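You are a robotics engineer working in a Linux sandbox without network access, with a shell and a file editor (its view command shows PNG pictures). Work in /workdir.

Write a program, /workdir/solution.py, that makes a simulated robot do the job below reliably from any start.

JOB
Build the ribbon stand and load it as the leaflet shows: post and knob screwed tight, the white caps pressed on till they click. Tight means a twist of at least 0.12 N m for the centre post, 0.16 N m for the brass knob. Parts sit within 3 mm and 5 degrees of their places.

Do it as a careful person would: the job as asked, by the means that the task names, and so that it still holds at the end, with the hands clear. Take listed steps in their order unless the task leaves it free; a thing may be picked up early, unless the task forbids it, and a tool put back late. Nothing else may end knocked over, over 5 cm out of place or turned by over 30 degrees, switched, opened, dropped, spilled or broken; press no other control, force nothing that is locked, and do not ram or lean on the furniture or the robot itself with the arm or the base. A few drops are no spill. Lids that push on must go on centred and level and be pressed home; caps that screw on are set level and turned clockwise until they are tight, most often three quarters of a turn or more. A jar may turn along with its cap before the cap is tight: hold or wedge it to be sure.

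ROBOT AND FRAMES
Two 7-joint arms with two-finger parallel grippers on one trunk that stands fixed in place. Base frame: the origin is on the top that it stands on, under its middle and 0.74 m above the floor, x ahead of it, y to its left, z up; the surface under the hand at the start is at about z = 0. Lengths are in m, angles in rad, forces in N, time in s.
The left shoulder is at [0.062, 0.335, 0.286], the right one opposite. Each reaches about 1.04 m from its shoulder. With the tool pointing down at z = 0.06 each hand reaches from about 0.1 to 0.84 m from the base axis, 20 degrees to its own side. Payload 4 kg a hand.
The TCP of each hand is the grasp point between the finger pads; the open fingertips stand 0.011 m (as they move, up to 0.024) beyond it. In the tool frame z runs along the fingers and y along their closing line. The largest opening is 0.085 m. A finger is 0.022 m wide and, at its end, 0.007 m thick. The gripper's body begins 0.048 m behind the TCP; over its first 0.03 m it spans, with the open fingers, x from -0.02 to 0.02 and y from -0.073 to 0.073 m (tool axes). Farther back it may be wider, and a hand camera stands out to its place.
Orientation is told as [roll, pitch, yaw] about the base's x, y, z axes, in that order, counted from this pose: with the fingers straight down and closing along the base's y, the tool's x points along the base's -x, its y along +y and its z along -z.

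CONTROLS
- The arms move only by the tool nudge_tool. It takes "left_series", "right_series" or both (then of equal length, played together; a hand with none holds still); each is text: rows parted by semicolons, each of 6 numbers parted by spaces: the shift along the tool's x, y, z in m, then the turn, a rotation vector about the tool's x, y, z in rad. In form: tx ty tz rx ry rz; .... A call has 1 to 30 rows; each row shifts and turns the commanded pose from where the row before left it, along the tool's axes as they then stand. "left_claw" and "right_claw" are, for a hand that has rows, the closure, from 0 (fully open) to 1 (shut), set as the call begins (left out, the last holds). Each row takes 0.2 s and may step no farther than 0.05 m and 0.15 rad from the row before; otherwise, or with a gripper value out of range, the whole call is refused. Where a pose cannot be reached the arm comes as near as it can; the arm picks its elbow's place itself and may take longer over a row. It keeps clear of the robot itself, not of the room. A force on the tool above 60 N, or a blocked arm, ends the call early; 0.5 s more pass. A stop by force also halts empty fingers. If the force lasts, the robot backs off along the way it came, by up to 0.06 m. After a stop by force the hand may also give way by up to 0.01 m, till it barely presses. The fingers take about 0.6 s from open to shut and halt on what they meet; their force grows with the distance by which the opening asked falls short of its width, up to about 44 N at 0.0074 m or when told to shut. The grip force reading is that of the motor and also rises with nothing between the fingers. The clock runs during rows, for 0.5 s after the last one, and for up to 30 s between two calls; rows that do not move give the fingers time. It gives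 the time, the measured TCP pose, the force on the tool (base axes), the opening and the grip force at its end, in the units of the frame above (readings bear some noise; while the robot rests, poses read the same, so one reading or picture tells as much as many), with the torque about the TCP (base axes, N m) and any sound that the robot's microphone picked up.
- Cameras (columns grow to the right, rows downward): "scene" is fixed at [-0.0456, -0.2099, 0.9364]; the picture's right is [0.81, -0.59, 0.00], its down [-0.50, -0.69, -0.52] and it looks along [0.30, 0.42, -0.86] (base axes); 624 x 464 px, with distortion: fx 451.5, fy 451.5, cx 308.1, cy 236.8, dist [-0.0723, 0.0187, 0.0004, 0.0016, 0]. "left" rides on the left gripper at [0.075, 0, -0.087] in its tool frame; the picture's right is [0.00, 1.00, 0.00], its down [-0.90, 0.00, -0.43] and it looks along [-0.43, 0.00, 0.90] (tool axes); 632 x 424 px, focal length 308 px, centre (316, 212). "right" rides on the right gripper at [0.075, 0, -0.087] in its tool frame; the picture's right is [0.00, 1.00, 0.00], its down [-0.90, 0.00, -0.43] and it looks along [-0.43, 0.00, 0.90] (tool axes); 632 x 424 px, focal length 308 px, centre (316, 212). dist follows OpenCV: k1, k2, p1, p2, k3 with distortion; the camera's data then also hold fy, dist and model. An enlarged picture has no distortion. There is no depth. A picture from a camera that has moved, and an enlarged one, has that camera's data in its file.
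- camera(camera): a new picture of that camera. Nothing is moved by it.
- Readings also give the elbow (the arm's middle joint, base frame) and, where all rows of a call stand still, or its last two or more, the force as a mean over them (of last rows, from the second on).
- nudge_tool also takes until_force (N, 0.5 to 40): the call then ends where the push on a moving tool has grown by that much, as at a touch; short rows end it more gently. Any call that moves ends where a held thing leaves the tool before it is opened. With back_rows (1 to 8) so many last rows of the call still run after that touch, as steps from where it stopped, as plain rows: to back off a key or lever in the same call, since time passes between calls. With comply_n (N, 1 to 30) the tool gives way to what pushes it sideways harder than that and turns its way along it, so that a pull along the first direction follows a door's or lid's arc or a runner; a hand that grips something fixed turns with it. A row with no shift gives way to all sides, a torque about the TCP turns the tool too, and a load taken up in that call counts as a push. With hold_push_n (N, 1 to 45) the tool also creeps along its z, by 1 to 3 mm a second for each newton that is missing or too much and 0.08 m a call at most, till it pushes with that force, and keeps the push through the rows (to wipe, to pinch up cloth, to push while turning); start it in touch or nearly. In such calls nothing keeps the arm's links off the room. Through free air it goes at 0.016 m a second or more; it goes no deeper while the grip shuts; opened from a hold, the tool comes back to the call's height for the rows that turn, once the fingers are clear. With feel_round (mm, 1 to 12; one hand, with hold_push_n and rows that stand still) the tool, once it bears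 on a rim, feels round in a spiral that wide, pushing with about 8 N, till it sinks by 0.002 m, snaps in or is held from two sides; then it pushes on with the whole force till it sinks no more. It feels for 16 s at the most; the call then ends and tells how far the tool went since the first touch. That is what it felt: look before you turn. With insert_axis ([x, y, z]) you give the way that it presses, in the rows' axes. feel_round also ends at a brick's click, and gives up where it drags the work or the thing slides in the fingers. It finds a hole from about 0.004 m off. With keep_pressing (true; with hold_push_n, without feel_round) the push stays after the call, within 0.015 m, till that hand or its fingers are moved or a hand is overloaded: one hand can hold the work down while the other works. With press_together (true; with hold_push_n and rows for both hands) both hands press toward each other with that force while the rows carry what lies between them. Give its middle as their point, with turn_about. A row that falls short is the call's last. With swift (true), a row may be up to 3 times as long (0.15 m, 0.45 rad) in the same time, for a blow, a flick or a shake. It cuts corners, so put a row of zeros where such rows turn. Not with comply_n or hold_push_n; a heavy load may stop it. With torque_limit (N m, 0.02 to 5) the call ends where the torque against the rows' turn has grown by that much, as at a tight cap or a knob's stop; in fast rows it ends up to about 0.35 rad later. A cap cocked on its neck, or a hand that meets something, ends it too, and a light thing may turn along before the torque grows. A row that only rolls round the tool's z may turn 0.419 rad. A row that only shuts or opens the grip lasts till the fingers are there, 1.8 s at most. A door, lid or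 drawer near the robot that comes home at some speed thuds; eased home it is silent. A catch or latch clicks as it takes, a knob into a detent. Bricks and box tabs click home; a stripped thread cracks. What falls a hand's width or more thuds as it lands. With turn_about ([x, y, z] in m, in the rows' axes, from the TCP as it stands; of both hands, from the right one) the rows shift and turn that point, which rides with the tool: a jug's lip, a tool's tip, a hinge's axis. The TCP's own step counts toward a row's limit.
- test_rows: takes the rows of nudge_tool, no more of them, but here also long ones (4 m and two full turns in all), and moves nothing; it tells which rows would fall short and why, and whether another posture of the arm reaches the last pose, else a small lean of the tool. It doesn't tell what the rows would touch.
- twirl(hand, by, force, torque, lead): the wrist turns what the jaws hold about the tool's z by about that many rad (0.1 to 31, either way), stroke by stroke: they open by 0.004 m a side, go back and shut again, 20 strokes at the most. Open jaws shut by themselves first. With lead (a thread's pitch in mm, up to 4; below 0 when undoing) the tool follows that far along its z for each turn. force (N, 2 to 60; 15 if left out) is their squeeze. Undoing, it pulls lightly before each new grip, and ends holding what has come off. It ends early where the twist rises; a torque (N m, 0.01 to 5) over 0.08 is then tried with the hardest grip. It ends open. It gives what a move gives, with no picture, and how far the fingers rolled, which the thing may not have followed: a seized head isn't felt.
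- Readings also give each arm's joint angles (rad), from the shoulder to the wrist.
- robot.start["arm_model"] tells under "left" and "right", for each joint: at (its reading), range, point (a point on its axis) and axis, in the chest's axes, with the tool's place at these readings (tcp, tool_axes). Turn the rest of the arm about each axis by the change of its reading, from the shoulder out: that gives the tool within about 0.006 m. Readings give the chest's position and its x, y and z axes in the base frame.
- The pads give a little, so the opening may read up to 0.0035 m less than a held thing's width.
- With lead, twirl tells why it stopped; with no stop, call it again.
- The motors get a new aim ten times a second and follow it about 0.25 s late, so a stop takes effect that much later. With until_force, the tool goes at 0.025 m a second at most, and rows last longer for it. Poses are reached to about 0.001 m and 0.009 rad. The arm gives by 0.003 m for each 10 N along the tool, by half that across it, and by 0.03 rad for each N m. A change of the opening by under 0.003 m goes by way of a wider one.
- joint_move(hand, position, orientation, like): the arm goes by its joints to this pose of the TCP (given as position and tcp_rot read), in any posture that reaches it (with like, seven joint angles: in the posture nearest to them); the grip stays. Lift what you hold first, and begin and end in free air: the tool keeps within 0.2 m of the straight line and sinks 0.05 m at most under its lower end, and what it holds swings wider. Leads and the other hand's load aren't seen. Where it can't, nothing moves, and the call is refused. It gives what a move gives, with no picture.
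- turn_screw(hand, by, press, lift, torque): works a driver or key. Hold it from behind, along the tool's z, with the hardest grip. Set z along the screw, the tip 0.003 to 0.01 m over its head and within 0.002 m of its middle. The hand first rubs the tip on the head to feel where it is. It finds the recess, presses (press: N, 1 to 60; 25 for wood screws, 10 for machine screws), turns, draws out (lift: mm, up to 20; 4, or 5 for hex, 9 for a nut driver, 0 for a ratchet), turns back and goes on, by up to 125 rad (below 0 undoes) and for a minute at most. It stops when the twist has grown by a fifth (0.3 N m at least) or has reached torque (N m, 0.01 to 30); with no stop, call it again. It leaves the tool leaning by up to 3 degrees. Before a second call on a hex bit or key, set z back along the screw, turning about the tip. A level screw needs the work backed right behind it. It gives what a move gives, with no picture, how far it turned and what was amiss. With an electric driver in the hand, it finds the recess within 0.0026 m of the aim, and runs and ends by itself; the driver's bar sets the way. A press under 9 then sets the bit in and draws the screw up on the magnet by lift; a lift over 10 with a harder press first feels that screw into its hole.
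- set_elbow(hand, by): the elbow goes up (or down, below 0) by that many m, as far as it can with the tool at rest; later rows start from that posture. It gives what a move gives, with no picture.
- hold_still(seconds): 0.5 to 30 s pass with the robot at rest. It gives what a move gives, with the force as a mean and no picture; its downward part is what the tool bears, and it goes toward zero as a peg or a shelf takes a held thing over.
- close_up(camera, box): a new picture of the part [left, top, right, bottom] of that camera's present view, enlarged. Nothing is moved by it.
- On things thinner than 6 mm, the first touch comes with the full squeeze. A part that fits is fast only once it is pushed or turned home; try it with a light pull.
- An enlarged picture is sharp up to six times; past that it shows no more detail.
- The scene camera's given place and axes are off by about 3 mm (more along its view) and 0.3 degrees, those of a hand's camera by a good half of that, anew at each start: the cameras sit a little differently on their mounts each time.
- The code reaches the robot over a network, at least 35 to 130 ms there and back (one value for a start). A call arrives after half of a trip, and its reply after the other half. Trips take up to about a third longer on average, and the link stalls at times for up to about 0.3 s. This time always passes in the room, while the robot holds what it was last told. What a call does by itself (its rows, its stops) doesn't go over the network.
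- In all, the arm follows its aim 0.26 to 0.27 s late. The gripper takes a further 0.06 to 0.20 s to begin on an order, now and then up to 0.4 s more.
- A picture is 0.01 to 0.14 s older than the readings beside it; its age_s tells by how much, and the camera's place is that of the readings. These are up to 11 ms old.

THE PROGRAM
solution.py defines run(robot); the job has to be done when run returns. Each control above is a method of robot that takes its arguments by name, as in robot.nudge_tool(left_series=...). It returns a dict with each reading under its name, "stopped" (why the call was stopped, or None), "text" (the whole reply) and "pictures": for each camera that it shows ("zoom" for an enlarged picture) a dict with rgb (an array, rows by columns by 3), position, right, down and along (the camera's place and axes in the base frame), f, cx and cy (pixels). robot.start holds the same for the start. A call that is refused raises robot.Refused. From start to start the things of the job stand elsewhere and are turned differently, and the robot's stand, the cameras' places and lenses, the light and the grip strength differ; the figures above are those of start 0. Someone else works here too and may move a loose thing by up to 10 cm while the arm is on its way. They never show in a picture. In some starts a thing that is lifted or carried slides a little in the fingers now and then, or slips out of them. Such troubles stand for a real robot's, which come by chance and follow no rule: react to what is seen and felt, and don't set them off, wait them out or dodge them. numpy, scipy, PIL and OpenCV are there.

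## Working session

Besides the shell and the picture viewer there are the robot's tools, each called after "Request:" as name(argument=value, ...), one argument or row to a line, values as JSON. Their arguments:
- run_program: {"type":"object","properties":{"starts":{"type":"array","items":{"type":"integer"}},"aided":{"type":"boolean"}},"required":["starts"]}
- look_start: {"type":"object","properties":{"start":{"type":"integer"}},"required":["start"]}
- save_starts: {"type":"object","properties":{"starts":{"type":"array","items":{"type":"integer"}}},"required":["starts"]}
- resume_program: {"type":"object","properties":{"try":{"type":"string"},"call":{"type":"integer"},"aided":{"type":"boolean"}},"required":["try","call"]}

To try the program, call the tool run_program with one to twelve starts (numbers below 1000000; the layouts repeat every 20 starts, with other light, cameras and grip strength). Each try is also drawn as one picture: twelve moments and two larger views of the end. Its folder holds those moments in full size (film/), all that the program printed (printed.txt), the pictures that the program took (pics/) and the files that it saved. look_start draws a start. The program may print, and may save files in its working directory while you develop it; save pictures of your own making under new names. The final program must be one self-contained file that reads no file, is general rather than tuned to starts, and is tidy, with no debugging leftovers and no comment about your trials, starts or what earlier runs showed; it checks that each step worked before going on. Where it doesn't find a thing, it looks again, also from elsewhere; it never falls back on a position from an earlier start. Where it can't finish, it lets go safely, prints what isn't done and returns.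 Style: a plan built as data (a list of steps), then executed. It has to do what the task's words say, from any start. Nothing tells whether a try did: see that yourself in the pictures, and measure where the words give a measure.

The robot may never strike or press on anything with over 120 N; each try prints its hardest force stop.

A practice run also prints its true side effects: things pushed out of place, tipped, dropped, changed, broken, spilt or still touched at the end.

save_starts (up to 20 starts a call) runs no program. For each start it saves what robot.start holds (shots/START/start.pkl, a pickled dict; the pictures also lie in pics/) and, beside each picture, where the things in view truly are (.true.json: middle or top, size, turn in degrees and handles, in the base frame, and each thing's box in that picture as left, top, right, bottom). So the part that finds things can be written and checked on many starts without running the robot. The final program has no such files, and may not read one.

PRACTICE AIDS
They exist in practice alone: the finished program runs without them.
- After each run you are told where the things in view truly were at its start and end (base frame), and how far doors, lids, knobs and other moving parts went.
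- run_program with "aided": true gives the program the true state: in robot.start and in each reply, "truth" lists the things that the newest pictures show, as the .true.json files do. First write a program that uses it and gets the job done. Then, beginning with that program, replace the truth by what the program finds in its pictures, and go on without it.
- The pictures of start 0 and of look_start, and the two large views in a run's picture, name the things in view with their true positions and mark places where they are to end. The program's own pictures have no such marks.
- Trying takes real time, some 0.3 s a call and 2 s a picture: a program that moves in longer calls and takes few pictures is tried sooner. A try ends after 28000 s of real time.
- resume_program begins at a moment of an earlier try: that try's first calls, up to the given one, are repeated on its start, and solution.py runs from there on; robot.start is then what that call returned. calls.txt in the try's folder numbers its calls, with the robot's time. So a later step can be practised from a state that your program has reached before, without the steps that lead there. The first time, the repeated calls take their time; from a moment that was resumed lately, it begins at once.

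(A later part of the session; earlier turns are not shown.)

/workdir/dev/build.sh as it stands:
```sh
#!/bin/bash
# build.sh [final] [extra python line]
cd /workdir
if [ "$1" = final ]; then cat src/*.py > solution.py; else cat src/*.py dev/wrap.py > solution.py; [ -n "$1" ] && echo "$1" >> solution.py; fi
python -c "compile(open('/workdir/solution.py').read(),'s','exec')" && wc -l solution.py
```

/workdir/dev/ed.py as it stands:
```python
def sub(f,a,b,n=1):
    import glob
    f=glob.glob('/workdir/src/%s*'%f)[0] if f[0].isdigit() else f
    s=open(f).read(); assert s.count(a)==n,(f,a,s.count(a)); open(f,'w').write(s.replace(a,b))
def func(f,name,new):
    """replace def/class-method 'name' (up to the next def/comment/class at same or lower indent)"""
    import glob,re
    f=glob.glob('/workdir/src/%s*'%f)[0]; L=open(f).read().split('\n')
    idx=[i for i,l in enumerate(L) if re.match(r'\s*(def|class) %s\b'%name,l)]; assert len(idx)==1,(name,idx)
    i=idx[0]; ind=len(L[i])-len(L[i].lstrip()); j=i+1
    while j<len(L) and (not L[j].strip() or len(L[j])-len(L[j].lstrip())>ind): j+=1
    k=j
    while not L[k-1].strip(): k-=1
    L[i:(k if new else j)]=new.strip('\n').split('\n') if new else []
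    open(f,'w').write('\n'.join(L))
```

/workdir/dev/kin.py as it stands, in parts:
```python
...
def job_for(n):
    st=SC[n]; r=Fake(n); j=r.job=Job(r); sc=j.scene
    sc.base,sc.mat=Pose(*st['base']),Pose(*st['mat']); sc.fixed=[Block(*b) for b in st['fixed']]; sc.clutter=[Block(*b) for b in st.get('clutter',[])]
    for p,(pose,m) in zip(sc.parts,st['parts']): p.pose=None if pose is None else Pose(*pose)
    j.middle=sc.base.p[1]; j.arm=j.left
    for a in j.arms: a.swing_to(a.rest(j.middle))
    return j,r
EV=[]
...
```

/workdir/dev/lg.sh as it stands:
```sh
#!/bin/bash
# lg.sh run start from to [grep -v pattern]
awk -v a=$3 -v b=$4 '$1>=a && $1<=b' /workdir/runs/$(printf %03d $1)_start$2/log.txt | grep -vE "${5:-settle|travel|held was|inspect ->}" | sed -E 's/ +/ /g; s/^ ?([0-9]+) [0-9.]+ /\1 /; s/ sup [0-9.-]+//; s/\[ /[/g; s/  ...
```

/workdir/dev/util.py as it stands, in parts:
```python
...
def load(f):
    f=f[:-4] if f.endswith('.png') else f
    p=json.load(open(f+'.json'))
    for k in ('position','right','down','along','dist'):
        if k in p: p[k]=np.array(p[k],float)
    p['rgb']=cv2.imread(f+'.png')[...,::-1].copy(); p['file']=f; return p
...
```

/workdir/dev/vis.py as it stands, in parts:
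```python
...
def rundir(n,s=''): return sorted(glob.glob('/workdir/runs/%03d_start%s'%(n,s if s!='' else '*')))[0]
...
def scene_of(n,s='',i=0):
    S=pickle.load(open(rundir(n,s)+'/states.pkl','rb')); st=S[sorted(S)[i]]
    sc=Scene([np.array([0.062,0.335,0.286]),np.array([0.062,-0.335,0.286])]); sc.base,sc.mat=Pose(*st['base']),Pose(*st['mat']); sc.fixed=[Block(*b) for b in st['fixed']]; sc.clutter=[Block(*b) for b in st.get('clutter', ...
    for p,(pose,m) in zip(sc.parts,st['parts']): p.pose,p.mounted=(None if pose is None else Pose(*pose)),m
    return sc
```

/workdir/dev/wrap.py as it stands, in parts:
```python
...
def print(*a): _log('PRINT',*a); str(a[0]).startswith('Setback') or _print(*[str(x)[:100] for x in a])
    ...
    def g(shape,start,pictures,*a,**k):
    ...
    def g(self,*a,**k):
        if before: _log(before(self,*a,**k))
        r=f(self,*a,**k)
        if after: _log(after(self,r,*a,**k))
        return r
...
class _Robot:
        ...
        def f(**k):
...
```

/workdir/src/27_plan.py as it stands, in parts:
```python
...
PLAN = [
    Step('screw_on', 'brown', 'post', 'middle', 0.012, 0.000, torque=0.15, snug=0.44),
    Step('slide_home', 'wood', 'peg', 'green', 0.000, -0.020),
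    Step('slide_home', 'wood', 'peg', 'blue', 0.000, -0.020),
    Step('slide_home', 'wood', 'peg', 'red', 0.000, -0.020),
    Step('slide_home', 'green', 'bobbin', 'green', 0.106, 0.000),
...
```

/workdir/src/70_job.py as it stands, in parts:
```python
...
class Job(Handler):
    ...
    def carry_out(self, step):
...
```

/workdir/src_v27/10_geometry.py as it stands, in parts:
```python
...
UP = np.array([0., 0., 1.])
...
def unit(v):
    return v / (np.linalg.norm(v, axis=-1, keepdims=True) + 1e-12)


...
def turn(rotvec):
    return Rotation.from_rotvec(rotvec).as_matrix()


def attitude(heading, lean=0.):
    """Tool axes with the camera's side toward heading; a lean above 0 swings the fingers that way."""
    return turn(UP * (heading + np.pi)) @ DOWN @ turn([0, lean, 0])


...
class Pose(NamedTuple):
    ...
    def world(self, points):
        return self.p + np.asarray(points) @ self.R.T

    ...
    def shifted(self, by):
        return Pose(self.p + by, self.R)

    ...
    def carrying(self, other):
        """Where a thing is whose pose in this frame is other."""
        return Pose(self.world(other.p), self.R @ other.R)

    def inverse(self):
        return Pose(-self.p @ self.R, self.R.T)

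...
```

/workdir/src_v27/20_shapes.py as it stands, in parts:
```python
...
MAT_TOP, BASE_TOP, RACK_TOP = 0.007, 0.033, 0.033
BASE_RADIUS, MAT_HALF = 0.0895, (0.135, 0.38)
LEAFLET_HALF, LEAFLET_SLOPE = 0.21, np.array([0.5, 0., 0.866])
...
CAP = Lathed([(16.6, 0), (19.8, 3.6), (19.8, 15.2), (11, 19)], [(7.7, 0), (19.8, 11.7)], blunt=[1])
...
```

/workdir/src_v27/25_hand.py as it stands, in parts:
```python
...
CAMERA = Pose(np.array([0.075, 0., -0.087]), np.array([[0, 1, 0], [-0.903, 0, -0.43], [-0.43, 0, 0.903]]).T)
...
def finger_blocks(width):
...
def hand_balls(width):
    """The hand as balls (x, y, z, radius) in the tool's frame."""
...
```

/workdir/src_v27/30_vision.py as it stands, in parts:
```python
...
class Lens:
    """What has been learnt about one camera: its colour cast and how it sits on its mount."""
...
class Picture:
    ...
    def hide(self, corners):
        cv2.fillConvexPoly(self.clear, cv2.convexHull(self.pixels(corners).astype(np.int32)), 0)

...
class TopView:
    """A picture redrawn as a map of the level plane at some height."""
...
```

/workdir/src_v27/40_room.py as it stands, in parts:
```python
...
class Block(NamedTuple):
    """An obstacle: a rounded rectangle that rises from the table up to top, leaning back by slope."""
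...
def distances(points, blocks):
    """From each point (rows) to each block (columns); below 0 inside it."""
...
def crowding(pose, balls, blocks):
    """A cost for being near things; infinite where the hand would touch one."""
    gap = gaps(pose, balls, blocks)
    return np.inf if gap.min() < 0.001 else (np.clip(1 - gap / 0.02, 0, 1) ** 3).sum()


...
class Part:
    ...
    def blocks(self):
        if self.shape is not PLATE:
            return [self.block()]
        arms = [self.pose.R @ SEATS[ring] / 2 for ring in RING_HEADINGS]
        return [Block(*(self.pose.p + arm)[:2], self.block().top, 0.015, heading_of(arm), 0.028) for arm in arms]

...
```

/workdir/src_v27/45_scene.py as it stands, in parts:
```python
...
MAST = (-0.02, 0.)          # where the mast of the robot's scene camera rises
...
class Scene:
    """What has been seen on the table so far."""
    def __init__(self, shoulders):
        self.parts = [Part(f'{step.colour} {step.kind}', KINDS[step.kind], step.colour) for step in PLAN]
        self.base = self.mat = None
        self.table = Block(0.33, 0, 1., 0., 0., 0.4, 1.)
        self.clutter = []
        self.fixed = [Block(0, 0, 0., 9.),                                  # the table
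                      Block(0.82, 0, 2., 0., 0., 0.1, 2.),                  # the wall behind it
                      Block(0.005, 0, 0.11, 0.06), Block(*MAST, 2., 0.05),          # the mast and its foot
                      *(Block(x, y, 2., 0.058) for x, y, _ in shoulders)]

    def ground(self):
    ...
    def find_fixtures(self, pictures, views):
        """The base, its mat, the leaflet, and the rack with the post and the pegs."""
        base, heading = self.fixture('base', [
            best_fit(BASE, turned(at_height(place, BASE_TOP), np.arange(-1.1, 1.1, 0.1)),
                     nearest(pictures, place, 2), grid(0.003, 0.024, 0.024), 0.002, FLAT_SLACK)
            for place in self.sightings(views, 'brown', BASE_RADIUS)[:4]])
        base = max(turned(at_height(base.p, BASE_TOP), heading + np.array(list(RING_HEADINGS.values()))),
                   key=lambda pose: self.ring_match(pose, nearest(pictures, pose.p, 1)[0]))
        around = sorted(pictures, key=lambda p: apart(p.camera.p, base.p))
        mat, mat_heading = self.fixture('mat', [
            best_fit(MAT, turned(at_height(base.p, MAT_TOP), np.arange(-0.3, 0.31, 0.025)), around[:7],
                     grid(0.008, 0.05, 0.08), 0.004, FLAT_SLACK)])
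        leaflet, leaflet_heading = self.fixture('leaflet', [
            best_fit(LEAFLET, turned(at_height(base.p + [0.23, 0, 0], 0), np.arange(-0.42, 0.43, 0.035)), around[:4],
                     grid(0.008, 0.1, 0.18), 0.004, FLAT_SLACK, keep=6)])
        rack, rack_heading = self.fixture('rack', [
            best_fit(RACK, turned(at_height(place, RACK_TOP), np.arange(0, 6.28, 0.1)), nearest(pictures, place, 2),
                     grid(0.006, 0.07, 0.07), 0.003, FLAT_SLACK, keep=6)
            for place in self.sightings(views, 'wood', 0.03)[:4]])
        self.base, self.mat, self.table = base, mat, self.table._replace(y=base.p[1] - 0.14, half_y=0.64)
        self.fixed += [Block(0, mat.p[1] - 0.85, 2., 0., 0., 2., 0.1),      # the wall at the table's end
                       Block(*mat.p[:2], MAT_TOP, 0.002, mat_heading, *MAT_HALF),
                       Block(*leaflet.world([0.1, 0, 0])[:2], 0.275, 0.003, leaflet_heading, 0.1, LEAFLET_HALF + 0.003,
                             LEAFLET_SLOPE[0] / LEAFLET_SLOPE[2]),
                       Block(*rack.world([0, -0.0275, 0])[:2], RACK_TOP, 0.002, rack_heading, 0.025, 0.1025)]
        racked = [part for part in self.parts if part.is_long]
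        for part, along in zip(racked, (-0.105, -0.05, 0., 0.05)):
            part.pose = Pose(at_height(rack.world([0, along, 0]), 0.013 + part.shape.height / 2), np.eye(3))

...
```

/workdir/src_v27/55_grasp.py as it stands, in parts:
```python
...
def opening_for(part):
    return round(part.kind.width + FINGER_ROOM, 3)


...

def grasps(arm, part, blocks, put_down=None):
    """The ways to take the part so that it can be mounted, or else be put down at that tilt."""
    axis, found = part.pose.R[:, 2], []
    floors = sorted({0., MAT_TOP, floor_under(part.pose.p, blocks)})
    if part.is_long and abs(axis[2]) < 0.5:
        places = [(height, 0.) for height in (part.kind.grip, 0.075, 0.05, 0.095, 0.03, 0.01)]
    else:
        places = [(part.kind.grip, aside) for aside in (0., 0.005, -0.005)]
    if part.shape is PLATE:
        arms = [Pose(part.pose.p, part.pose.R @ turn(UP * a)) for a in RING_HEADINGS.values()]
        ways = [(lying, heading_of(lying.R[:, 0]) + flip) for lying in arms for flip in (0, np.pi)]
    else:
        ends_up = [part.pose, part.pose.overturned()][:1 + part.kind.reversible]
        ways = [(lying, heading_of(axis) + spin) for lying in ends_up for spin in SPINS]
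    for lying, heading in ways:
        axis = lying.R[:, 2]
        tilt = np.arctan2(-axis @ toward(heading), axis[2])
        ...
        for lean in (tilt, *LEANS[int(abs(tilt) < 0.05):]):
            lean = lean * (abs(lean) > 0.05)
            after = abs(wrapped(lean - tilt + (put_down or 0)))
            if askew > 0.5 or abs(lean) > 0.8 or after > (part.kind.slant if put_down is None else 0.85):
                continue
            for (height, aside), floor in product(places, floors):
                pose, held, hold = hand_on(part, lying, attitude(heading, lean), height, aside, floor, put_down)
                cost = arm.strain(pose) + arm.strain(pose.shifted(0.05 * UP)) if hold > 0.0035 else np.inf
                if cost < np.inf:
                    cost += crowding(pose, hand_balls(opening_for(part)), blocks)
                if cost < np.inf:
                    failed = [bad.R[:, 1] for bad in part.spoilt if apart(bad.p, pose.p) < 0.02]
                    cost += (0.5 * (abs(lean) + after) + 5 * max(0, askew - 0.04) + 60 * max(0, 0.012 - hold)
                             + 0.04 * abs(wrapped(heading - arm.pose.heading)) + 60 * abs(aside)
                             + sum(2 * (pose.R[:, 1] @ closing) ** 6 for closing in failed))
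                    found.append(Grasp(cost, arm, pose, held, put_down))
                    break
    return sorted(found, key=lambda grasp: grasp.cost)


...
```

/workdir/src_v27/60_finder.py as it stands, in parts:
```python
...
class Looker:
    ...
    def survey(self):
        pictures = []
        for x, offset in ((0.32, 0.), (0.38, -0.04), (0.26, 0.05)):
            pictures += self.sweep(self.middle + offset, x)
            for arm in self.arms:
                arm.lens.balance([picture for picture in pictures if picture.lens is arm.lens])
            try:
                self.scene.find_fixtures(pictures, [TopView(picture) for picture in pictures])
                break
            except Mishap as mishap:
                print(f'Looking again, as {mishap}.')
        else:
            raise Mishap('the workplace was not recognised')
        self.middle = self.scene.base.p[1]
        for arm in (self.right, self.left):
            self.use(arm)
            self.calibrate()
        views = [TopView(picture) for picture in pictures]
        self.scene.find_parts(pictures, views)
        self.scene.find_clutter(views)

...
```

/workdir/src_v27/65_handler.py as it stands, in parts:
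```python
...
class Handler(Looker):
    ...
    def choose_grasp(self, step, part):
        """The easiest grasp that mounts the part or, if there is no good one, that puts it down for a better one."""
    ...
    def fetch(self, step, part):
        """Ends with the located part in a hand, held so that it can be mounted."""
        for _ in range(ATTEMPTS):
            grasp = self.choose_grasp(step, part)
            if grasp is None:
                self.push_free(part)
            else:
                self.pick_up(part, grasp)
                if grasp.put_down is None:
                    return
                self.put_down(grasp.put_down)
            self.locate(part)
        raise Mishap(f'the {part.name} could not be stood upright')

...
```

```bash
cd /workdir && cat > /tmp/t.py <<'EOF'
FUZZ=1
exec(open('/workdir/dev/kin.py').read())
for n,s in((34,419),(30,219),(24,19)):
    sc=scene_of(n,s,-1); print(s,len(sc.clutter)); print(np.array(sc.fixed[7:]).round(3))
    print('  near clutter',[tuple(np.round(c[:2],2)) for c in sc.clutter if c[1]>0])
EOF
python /tmp/t.py; grep -A1 "inspect -> \[0.51" runs/030_start219/log.txt runs/024_start19/log.txt | grep grasp | cut -c1-200; cat dev/util.py | grep -A8 "def tile"; ls runs/034_start419/pics | grep -E "^8(4[5-9]|5[0-2]|8[0-4])_.*png"; python - <<'EOF'
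import sys; sys.path.insert(0,'/workdir/dev')
import cv2,glob,numpy as np
a=cv2.imread(sorted(glob.glob('/workdir/runs/034_start419/film/*'))[-1]); 
fs=sorted(f for f in glob.glob('/workdir/runs/034_start419/pics/8[458]*.png') if int(f.split('/')[-1][:3]) in list(range(847,853))+list(range(880,885)))
ims=[cv2.resize(cv2.imread(f),(232,232)) for f in fs[:4]]
while len(ims)<4: ims.append(ims[0]*0)
a=cv2.resize(a,(624,464)); cv2.imwrite('/workdir/tmp/m.png',np.hstack([a,np.vstack([np.hstack(ims[:2]),np.hstack(ims[2:])])]))
EOF
```

```text
419 34
[[ 0.331  0.24   0.007  0.002  0.     0.135  0.38   0.   ]
 [ 0.627  0.282  0.275  0.003  0.031  0.1    0.213  0.577]
 [ 0.421  0.494  0.033  0.002 -0.003  0.025  0.102  0.   ]
 [ 0.274  0.53   0.023  0.035  0.     0.     0.     0.   ]]
  near clutter []
219 38
[[ 0.331  0.249  0.007  0.002 -0.     0.135  0.38   0.   ]
 [ 0.633  0.283  0.275  0.003  0.035  0.1    0.213  0.577]
 [ 0.421  0.492  0.033  0.002  0.001  0.025  0.102  0.   ]
 [ 0.274  0.528  0.023  0.035  0.     0.     0.     0.   ]]
  near clutter []
19 38
[[ 0.332  0.251  0.007  0.002  0.001  0.135  0.38   0.   ]
 [ 0.633  0.284  0.275  0.003  0.029  0.1    0.213  0.577]
 [ 0.421  0.494  0.033  0.002 -0.002  0.025  0.102  0.   ]
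 [ 0.274  0.529  0.023  0.035  0.     0.     0.     0.   ]]
  near clutter []
runs/030_start219/log.txt- 854 1615.4  grasp left cost 6.26 [0.5095 0.3473 0.033 ] h-0.56 l0.00 held [0.0055 0.     0.0233] slant -1.55 put 1.5707963267948966
runs/024_start19/log.txt- 921 1751.4  grasp left cost 3.18 [0.5096 0.3486 0.033 ] h-0.57 l0.00 held [0.0055 0.     0.0233] slant -1.54 put 1.5707963267948966
def tile(ims,cols,out='/workdir/tmp/m.png'):
    H=max(i.shape[0] for i in ims);W=max(i.shape[1] for i in ims)
    M=np.zeros(((len(ims)+cols-1)//cols*H,cols*W,3),np.uint8)
    for k,i in enumerate(ims): M[k//cols*H:k//cols*H+i.shape[0],k%cols*W:k%cols*W+i.shape[1]]=i
    cv2.imwrite(out,M[...,::-1])
def tri(obs):
    A=np.zeros((3,3));b=np.zeros(3)
    for p,(u,v) in obs:
        d=p['along']+((u-p['cx'])*p['right']+(v-p['cy'])*p['down'])/p['f']; d/=np.linalg.norm(d)
846_zoom.png
882_zoom.png
```

View /workdir/tmp/m.png

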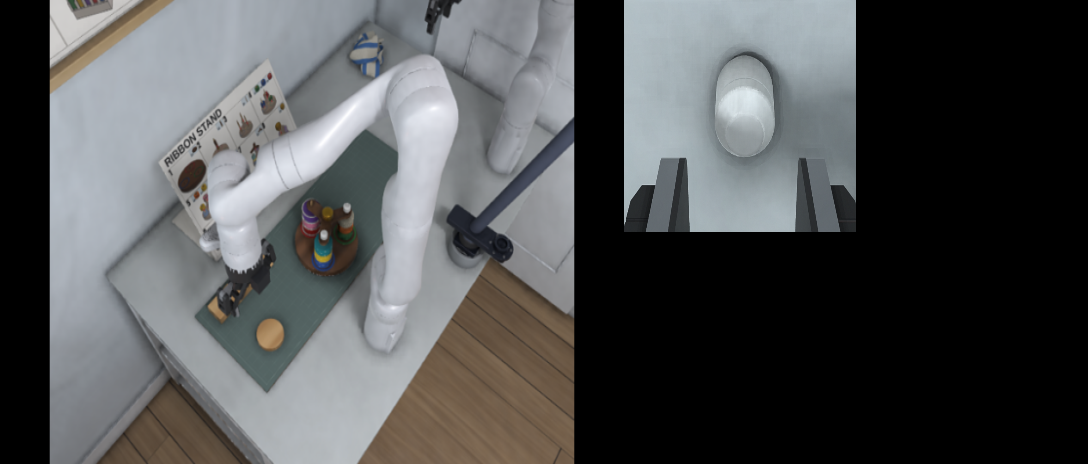

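```bash
cd /workdir && ls runs/034_start419/pics | sort -n | grep png | head -12 | xargs; cat > dev/refix.py <<'EOF'
exec(open('/workdir/dev/vis.py').read())
import json,os
for n,s in [a.split(':') for a in sys.argv[1:]]:
    d=rundir(int(n),s); S=pickle.load(open(d+'/states.pkl','rb')); st=S[sorted(S)[0]]
    L={k:Lens(g,Pose(*e)) for k,(g,e) in zip(('left','right'),st['lens'])}; P=[]
    for f in sorted(glob.glob(d+'/pics/0[0-3]*t.png')):
        J=json.load(open(f[:-3]+'json')); J=J.get('camera',J) if isinstance(J.get('camera'),dict) else J
        if f.split('/')[-1].startswith('000') or abs(J['position'][2]-0.387)>0.006 or len(P)>=8: continue
        J['rgb']=cv2.imread(f)[...,::-1].copy(); p=Picture(J,L[f[:-4].split('_')[-1]],[])
        tool=p.given.carrying(CAMERA.inverse())
        for b in finger_blocks(0.085): p.hide(tool.world(b))
        P.append(p)
    sc=Scene([np.array([0.062,0.335,0.286]),np.array([0.062,-0.335,0.286])]); sc.find_fixtures(P,[TopView(p) for p in P])
    f=lambda F:(np.array(F[7:10])[:,[0,1,4]]*1000).round().astype(int).ravel()
    print(s,len(P),'before',f(st['fixed']),'after',f(sc.fixed))
EOF
python dev/refix.py 34:419 30:219 24:19 23:19 34:409 30:209 26:29 34:407 26:47 34:404 26:24
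```

```text
000_left.png 000_right.png 000_scene.png 004_right.png 007_right.png 011_right.png 015_right.png 020_left.png 024_left.png 028_left.png 031_left.png 039_right.png
419 8 before [331 240   0 627 282  31 421 494  -3] after [330 251   0 627 290  31 419 492  -6]
219 8 before [331 249   0 633 283  35 421 492   1] after [329 249  -2 627 282  31 419 492  -5]
19 8 before [332 251   1 633 284  29 421 494  -2] after [330 249   1 627 282  30 419 492  -1]
19 8 before [332 252   0 633 284  29 421 494  -2] after [329 250  -1 626 283  31 419 493  -4]
409 8 before [329 147   2 625  77  17 418 390   0] after [330 150  -1 626  75  19 420 392  -2]
209 8 before [329 149   0 624  77  18 418 390  -1] after [330 150   1 625  76  18 419 392  -2]
29 8 before [330 148   1 630  74  22 419 391  -3] after [331 149   0 625  76  18 420 392  -4]
407 8 before [279 198   1 555 137  65 367 440   0] after [282 200   5 555 141  56 369 444   7]
47 8 before [279 199   1 553 137  50 368 441  -7] after [281 200   2 555 136  54 369 443   5]
404 8 before [280   3  -2 555  52 -13 369 243  -4] after [281  -1   0 555  50 -10 369 243  -5]
24 8 before [282   0   3 557  50  -8 371 243  -1] after [281   0   1 556  51 -12 370 242  -3]
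```

```bash
cd /workdir && cat > /tmp/t.py <<'EOF'
FUZZ=1
exec(open('/workdir/dev/kin.py').read())
j,r=job_for(19); sc=scene_of(34,419,-1); j.scene.__dict__.update(sc.__dict__)
part=[p for p in j.scene.parts if p.shape is CAP and not p.mounted][0]
def ax2R(a):
    a=unit(np.array(a)); return Rotation.align_vectors([a],[UP])[0].as_matrix()
part.pose=Pose(np.array([0.514,0.3448,0.01]),ax2R([-0.674,0.738,0.027]))
arm=j.left; B=j.blocks(arm,part)
pose=Pose(np.array([0.5095,0.3473,0.033]),attitude(-0.56)); hb=hand_balls(0.031)
d=distances(pose.world(hb[:,:3]),B[8:9])[:,0]-hb[:,3]; o=d.argsort()[:40:5]; print(np.c_[hb[o],d[o]])
print(sum(1 for l in open('/workdir/runs/030_start219/log.txt') if 0))
for name,P in (('as is',part.pose),('ends',Pose(part.pose.p,turn(UP*np.pi/2)@part.pose.R)),('ends',Pose(part.pose.p,turn(-UP*np.pi/2)@part.pose.R)),('late',Pose(np.array([0.517,0.393,0.01]),ax2R([1,0,0]))),('late',Pose(np.array([0.517,0.393,0.01]),ax2R([-1,0,0])))):
    part.pose=P; g=j.choose_grasp(PLAN[-1],part); print(name,g and (g.cost,g.pose.p,g.pose.heading,g.pose.lean,g.put_down))
EOF
python /tmp/t.py; grep -A12 "grasp left cost 6.26" runs/030_start219/log.txt | grep -E "lower|settle|fingers" | cut -c1-140
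```

```text
[[ 0.011  -0.0235  0.0234  0.     -0.0041]
 [ 0.011  -0.026   0.0174  0.     -0.002 ]
 [ 0.0862 -0.015  -0.084   0.      0.0002]
 [ 0.011  -0.019   0.0174  0.      0.0018]
 [ 0.019  -0.0465 -0.0246  0.      0.0041]
 [ 0.0173 -0.0432 -0.0216  0.      0.0057]
 [ 0.0143 -0.0465 -0.0246  0.      0.008 ]
 [ 0.075  -0.015  -0.084   0.      0.0095]]
0
as is None
ends (np.float64(8.787718142887538), array([0.4992, 0.3413, 0.0268]), np.float64(0.21650461004738664), np.float64(0.7850000000000001), 0.0)
ends (np.float64(9.686549427386531), array([0.5019, 0.3424, 0.0283]), np.float64(0.21650461004738686), np.float64(0.5200000000000001), -1.5707963267948966)
late None
late None
 855 1618.7     fingers 0.031 -> 0.0309 0.1 N F[ 0.1  0.  -0.8] [0.4901 0.2553 0.0918]
 859 1626.2    lower [0.0258 5.     0.004 ] -> False [0.5093 0.3469 0.0356] F[-0.2 -0.8 -0.5] foot None
 860 1627.0     settle err [-0.1 -0.2 -0.1] rot [1. 2. 3.]
 861 1628.1     fingers 0.000 -> 0.0193 25.2 N F[0.5 0.  0.4] [0.5095 0.3471 0.0328]
```

```bash
cd /workdir && cat > /tmp/e.py <<'EOF'
exec(open('/workdir/dev/ed.py').read())
sub('45',"""        self.fixed = [Block(0, 0, 0., 9.),                                  # the table
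                      Block(0.82, 0, 2., 0., 0., 0.1, 2.),                  # the wall behind it
                      Block(0.005, 0, 0.11, 0.06), Block(*MAST, 2., 0.05),          # the mast and its foot
                      *(Block(x, y, 2., 0.058) for x, y, _ in shoulders)]
""","""        self.room = [Block(0, 0, 0., 9.),                                   # the table
                     Block(0.82, 0, 2., 0., 0., 0.1, 2.),                   # the wall behind it
                     Block(0.005, 0, 0.11, 0.06), Block(*MAST, 2., 0.05),   # the mast and its foot
                     *(Block(x, y, 2., 0.058) for x, y, _ in shoulders)]
        self.fixed = list(self.room)
""")
sub('45',"""        self.base, self.mat, self.table = base, mat, self.table._replace(y=base.p[1] - 0.14, half_y=0.64)
        self.fixed += [Block(0, mat.p[1] - 0.85, 2., 0., 0., 2., 0.1),      # the wall at the table's end
                       Block(*mat.p[:2], MAT_TOP, 0.002, mat_heading, *MAT_HALF),
                       Block(*leaflet.world([0.1, 0, 0])[:2], 0.275, 0.003, leaflet_heading, 0.1, LEAFLET_HALF + 0.003,
                             LEAFLET_SLOPE[0] / LEAFLET_SLOPE[2]),
                       Block(*rack.world([0, -0.0275, 0])[:2], RACK_TOP, 0.002, rack_heading, 0.025, 0.1025)]
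""","""        self.base, self.mat, self.table = base, mat, self.table._replace(y=base.p[1] - 0.14, half_y=0.64)
        self.fixed += [Block(0, mat.p[1] - 0.85, 2., 0., 0., 2., 0.1),      # the wall at the table's end
                       Block(*mat.p[:2], MAT_TOP, 0.002, mat_heading, *MAT_HALF),
                       Block(*leaflet.world([0.1, 0, 0])[:2], 0.275, 0., leaflet_heading, 0.1, LEAFLET_HALF + 0.006,
                             LEAFLET_SLOPE[0] / LEAFLET_SLOPE[2]),
                       Block(*rack.world([0, -0.0275, 0])[:2], RACK_TOP, 0.002, rack_heading, 0.025, 0.1025)]
""")
# a fresh Scene is simpler than an idempotent one
sub('45',"""        self.room = [Block(0, 0, 0., 9.),                                   # the table
                     Block(0.82, 0, 2., 0., 0., 0.1, 2.),                   # the wall behind it
                     Block(0.005, 0, 0.11, 0.06), Block(*MAST, 2., 0.05),   # the mast and its foot
                     *(Block(x, y, 2., 0.058) for x, y, _ in shoulders)]
        self.fixed = list(self.room)
""","""        self.fixed = [Block(0, 0, 0., 9.),                                  # the table
                      Block(0.82, 0, 2., 0., 0., 0.1, 2.),                  # the wall behind it
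                      Block(0.005, 0, 0.11, 0.06), Block(*MAST, 2., 0.05),  # the mast and its foot
                      *(Block(x, y, 2., 0.058) for x, y, _ in shoulders)]
""")
sub('60',"""        views = [TopView(picture) for picture in pictures]
        self.scene.find_parts""","""        views, truer = [TopView(picture) for picture in pictures], Scene([arm.shoulder for arm in self.arms])
        with suppress(Mishap):      # with the cameras calibrated, the same pictures tell the places more exactly
            truer.find_fixtures(pictures, views)
            truer.base, self.scene = self.scene.base, truer
        self.scene.find_parts""")
sub('55',"""        places = [(part.kind.grip, aside) for aside in (0., 0.005, -0.005)]
""","""        places = [(part.kind.grip, aside) for aside in (0., 0.005, -0.005) + (0.009, -0.009) * int(abs(axis[2]) < 0.5)]
""")
sub('55',"""                if cost < np.inf:
                    cost += crowding(pose, hand_balls(opening_for(part)), blocks)
                if cost < np.inf:
                    failed""","""                if cost < np.inf:
                    tightness, pose = edged_in(pose, hand_balls(opening_for(part)), blocks)
                    cost += tightness
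                if cost < np.inf:
                    failed""")
sub('55','''def grasps(arm''','''def edged_in(pose, balls, blocks):
    """(cost, pose) of an open hand, off centre where need be: the fingers centre a part as they close."""
    for cost, aside in ((0., 0.), (0.5, 0.003), (0.5, -0.003)):
        moved = pose.shifted(aside * pose.R[:, 1])
        cost += crowding(moved, balls, blocks)
        if cost < np.inf:
            break
    return cost, moved


def grasps(arm''')
sub('65',"""            grasp = self.choose_grasp(step, part)
            if grasp is None:
""","""            grasp = self.choose_grasp(step, part)
            if grasp is None and part.shape is CAP:     # as long as it is wide, it can be moved by its ends instead
                part.pose = Pose(part.pose.p, turn(UP * np.pi / 2) @ part.pose.R)
                grasp = self.choose_grasp(step, part)
            if grasp is None:
""")
EOF
python /tmp/e.py; dev/build.sh; python dev/undef.py | grep -v "unused local"; sed -i 's/^part=\[p for/j.scene.fixed[8]=j.scene.fixed[8]._replace(radius=0.)\npart=[p for/' /tmp/t.py; python /tmp/t.py | tail -5
```

```text
1851 solution.py
unused globals {'run'}
unused methods set()
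long lines []
as is (np.float64(6.678598895349046), array([0.5061, 0.35  , 0.033 ]), np.float64(-0.5688935533500623), np.float64(0.0), 1.5707963267948966)
ends (np.float64(6.1463613593236195), array([0.505 , 0.3406, 0.033 ]), np.float64(0.7401033856456853), np.float64(0.0), 1.5707963267948966)
ends (np.float64(6.875252055730422), array([0.5085, 0.3455, 0.033 ]), np.float64(3.6198966514363295), np.float64(0.0), 1.5707963267948966)
late (np.float64(6.7378768601952554), array([0.5088, 0.3953, 0.033 ]), np.float64(2.879793265790644), np.float64(0.0), 1.5707963267948966)
late (np.float64(7.071258426743116), array([0.5109, 0.3914, 0.033 ]), np.float64(2.879793265790643), np.float64(0.0), -1.5707963267948966)
```

```bash
cd /workdir && cat > dev/marg.py <<'EOF'
FUZZ=1
exec(open('/workdir/dev/kin.py').read())
rng=np.random.default_rng(1); _cg=Job.choose_grasp
def cg(s,st,p):
    g=_cg(s,st,p)
    if g is None or g.cost>4.5: EV.append('%s %s'%(p.name.split()[1],g and round(g.cost,1)))
    return g
Job.choose_grasp=cg
for n in map(int,sys.argv[1:]):
    j,r=job_for(n); EV.clear(); F=j.scene.fixed
    F[8]=F[8]._replace(x=F[8].x-0.007,radius=0.); F[9]=F[9]._replace(radius=0.004); F[7]=F[7]._replace(radius=0.004)
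    for i in (2,3,4,5): F[i]=F[i]._replace(radius=F[i].radius+0.002)
    for r.step in PLAN:
        if all(p.pose is None for p in j.scene.parts if p.name==r.step.colour+' '+r.step.kind and not p.mounted): continue
        try: j.carry_out(r.step)
        except Mishap as m: print('FAIL',m); break
    print(n,[e for e in EV if not e.startswith('put')],flush=True)
EOF
(python dev/marg.py 0 1 2 3 4 5 6 7 8 9 & python dev/marg.py 10 11 12 13 14 15 16 17 18 19; wait) 2>&1 | sort -n | uniq -c | cut -c1-170; dev/lg.sh 34 404 570 585 | grep -E "grasp|lower|fingers|pick_up|inspect" | cut -c1-160 | tail -7
```

```text
      1 0 []
      1 1 []
      1 2 []
      1 3 []
      1 4 []
      1 5 []
      1 6 []
      1 7 []
      1 8 []
      1 9 ['knob 6.2', 'knob 4.7', 'cap 5.9', 'cap 5.3']
      1 10 []
      1 11 []
      1 12 ['knob 6.2', 'knob 4.6']
      1 13 []
      1 14 []
      1 15 []
      1 16 ['knob 6.4', 'knob 4.6']
      1 17 []
      1 18 []
      1 19 ['cap 7.0', 'cap 6.6', 'cap 5.1', 'cap 8.9', 'cap 5.1']
577 fit 127 inspect<g SPOOL [0.4667 -0.4076 0.0131] ax[0.005 0.002 1.] share 0.60 d [-0. 0. 0.] 
577 grasp right cost 0.05 [0.4667 -0.4075 0.0324] h-0.60 l0.00 held [-0. 0. 0.0193] slant 0.00 put None
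578 fingers 0.065 -> 0.0651 0.1 N F[-0.3 -0.2 0.2] [0.3802 -0.4353 0.111]
581 fit 128 pick_up<fetch SPOOL [0.4667 -0.4074 0.0131] ax[0.005 0.002 1.] share 0.61 d [0.1 0.1 0.] 
582 lower [0.029 5. 0.004] -> False [0.4671 -0.4076 0.0357] F[0.4 -0.4 -1.2] foot None
584 fingers 0.000 -> 0.0003 21.1 N F[1.2 0.3 0.8] [0.467 -0.4075 0.0327]
584 PRINT Setback: the fingers did not close squarely on the purple spool.
```

```bash
cd /workdir && ls && cat dev/build.sh && wc -l src/* && tail -30 solution.py
```

```text
dev
final_v27.py
pics
runs
shots
solution.py
src
src_v23
src_v24
src_v25
src_v26
src_v27
start0
tmp
#!/bin/bash
# build.sh [final] [extra python line]
cd /workdir
if [ "$1" = final ]; then cat src/*.py > solution.py; else cat src/*.py dev/wrap.py > solution.py; [ -n "$1" ] && echo "$1" >> solution.py; fi
python -c "compile(open('/workdir/solution.py').read(),'s','exec')" && wc -l solution.py
   19 src/00_head.py
   76 src/10_geometry.py
  117 src/20_shapes.py
   43 src/25_hand.py
   63 src/27_plan.py
  210 src/30_vision.py
  101 src/40_room.py
  156 src/45_scene.py
  218 src/50_arm.py
  110 src/55_grasp.py
  235 src/60_finder.py
  211 src/65_handler.py
  185 src/70_job.py
 1744 total
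                _q=r.get(_a+'_joint angles')
                if _q is not None and abs(_q[2])>1.1 and _S['n']>20: _log('TWIST',_a,np.round(_q,2))
            if r.get('heard'): _log('HEARD',r['heard'])
            if r.get('stopped') and not ('until_force' in k and 'force on the tool changed' in r['stopped']): _log('STOPPED',name,r['stopped'])
            if name=='twirl': _log('TWIRL',k,r.get('fingers rolled'),r.get('strokes'),r[k['hand']+'_position'],r[k['hand']+'_tcp_rot'])
            if r.get('truth'): _S['truth']=r['truth']
            return r
        return f
def _restore(j):
    st=_pk.load(open(_RESUME[0]+'/states.pkl','rb'))[_RESUME[1]]; _S['n']=_RESUME[1]
    j.scene.base,j.scene.mat=Pose(*st['base']),Pose(*st['mat']); j.scene.fixed=[Block(*b) for b in st['fixed']]; j.scene.clutter=[Block(*b) for b in st['clutter']]
    for p,(pose,m) in zip(j.scene.parts,st['parts']): p.pose,p.mounted=(None if pose is None else Pose(*pose)),m
    for a,(g,e) in zip(j.arms,st['lens']): a.lens.grey,a.lens.error=g,Pose(*e)
    j.arm=getattr(j,st['arm']); j.middle=j.scene.base.p[1]; del PLAN[:sum(p.mounted for p in j.scene.parts)]
_run=run
_RESUME=None
def run(robot):
    if _RESUME: Job.survey=_restore; Job.take_stock=lambda s:None
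    try: _run(_Robot(robot))
    except _Done: pass
    except BaseException: _log(_tb.format_exc()); _print(_tb.format_exc()[-200:])
    finally:
        import resource; _log('END cpu %.0f real %.0f mem %d'%(_t.process_time(),_t.time()-_S['t0'],resource.getrusage(0).ru_maxrss//1024))
        _pk.dump(_FITS,open('fits.pkl','wb')); _pk.dump(_STATES,open('states.pkl','wb'))
def _yaws():
    return [(t['name'][-5:],t['yaw'],t['centre'][:2]) for t in _S.get('truth') or [] if any(k in t['name'] for k in('post','knob','plate'))]
def _peek(a):
    if _S.get('truth'): a.robot.camera(camera=a.side)
    return 'SNUG %s %s M%s'%(_yaws(),_hp(a.pose),a.reading('moment'))
_wrap(Arm,'snug',lambda s,r,*a:_peek(s),lambda s,*a:_peek(s))
```

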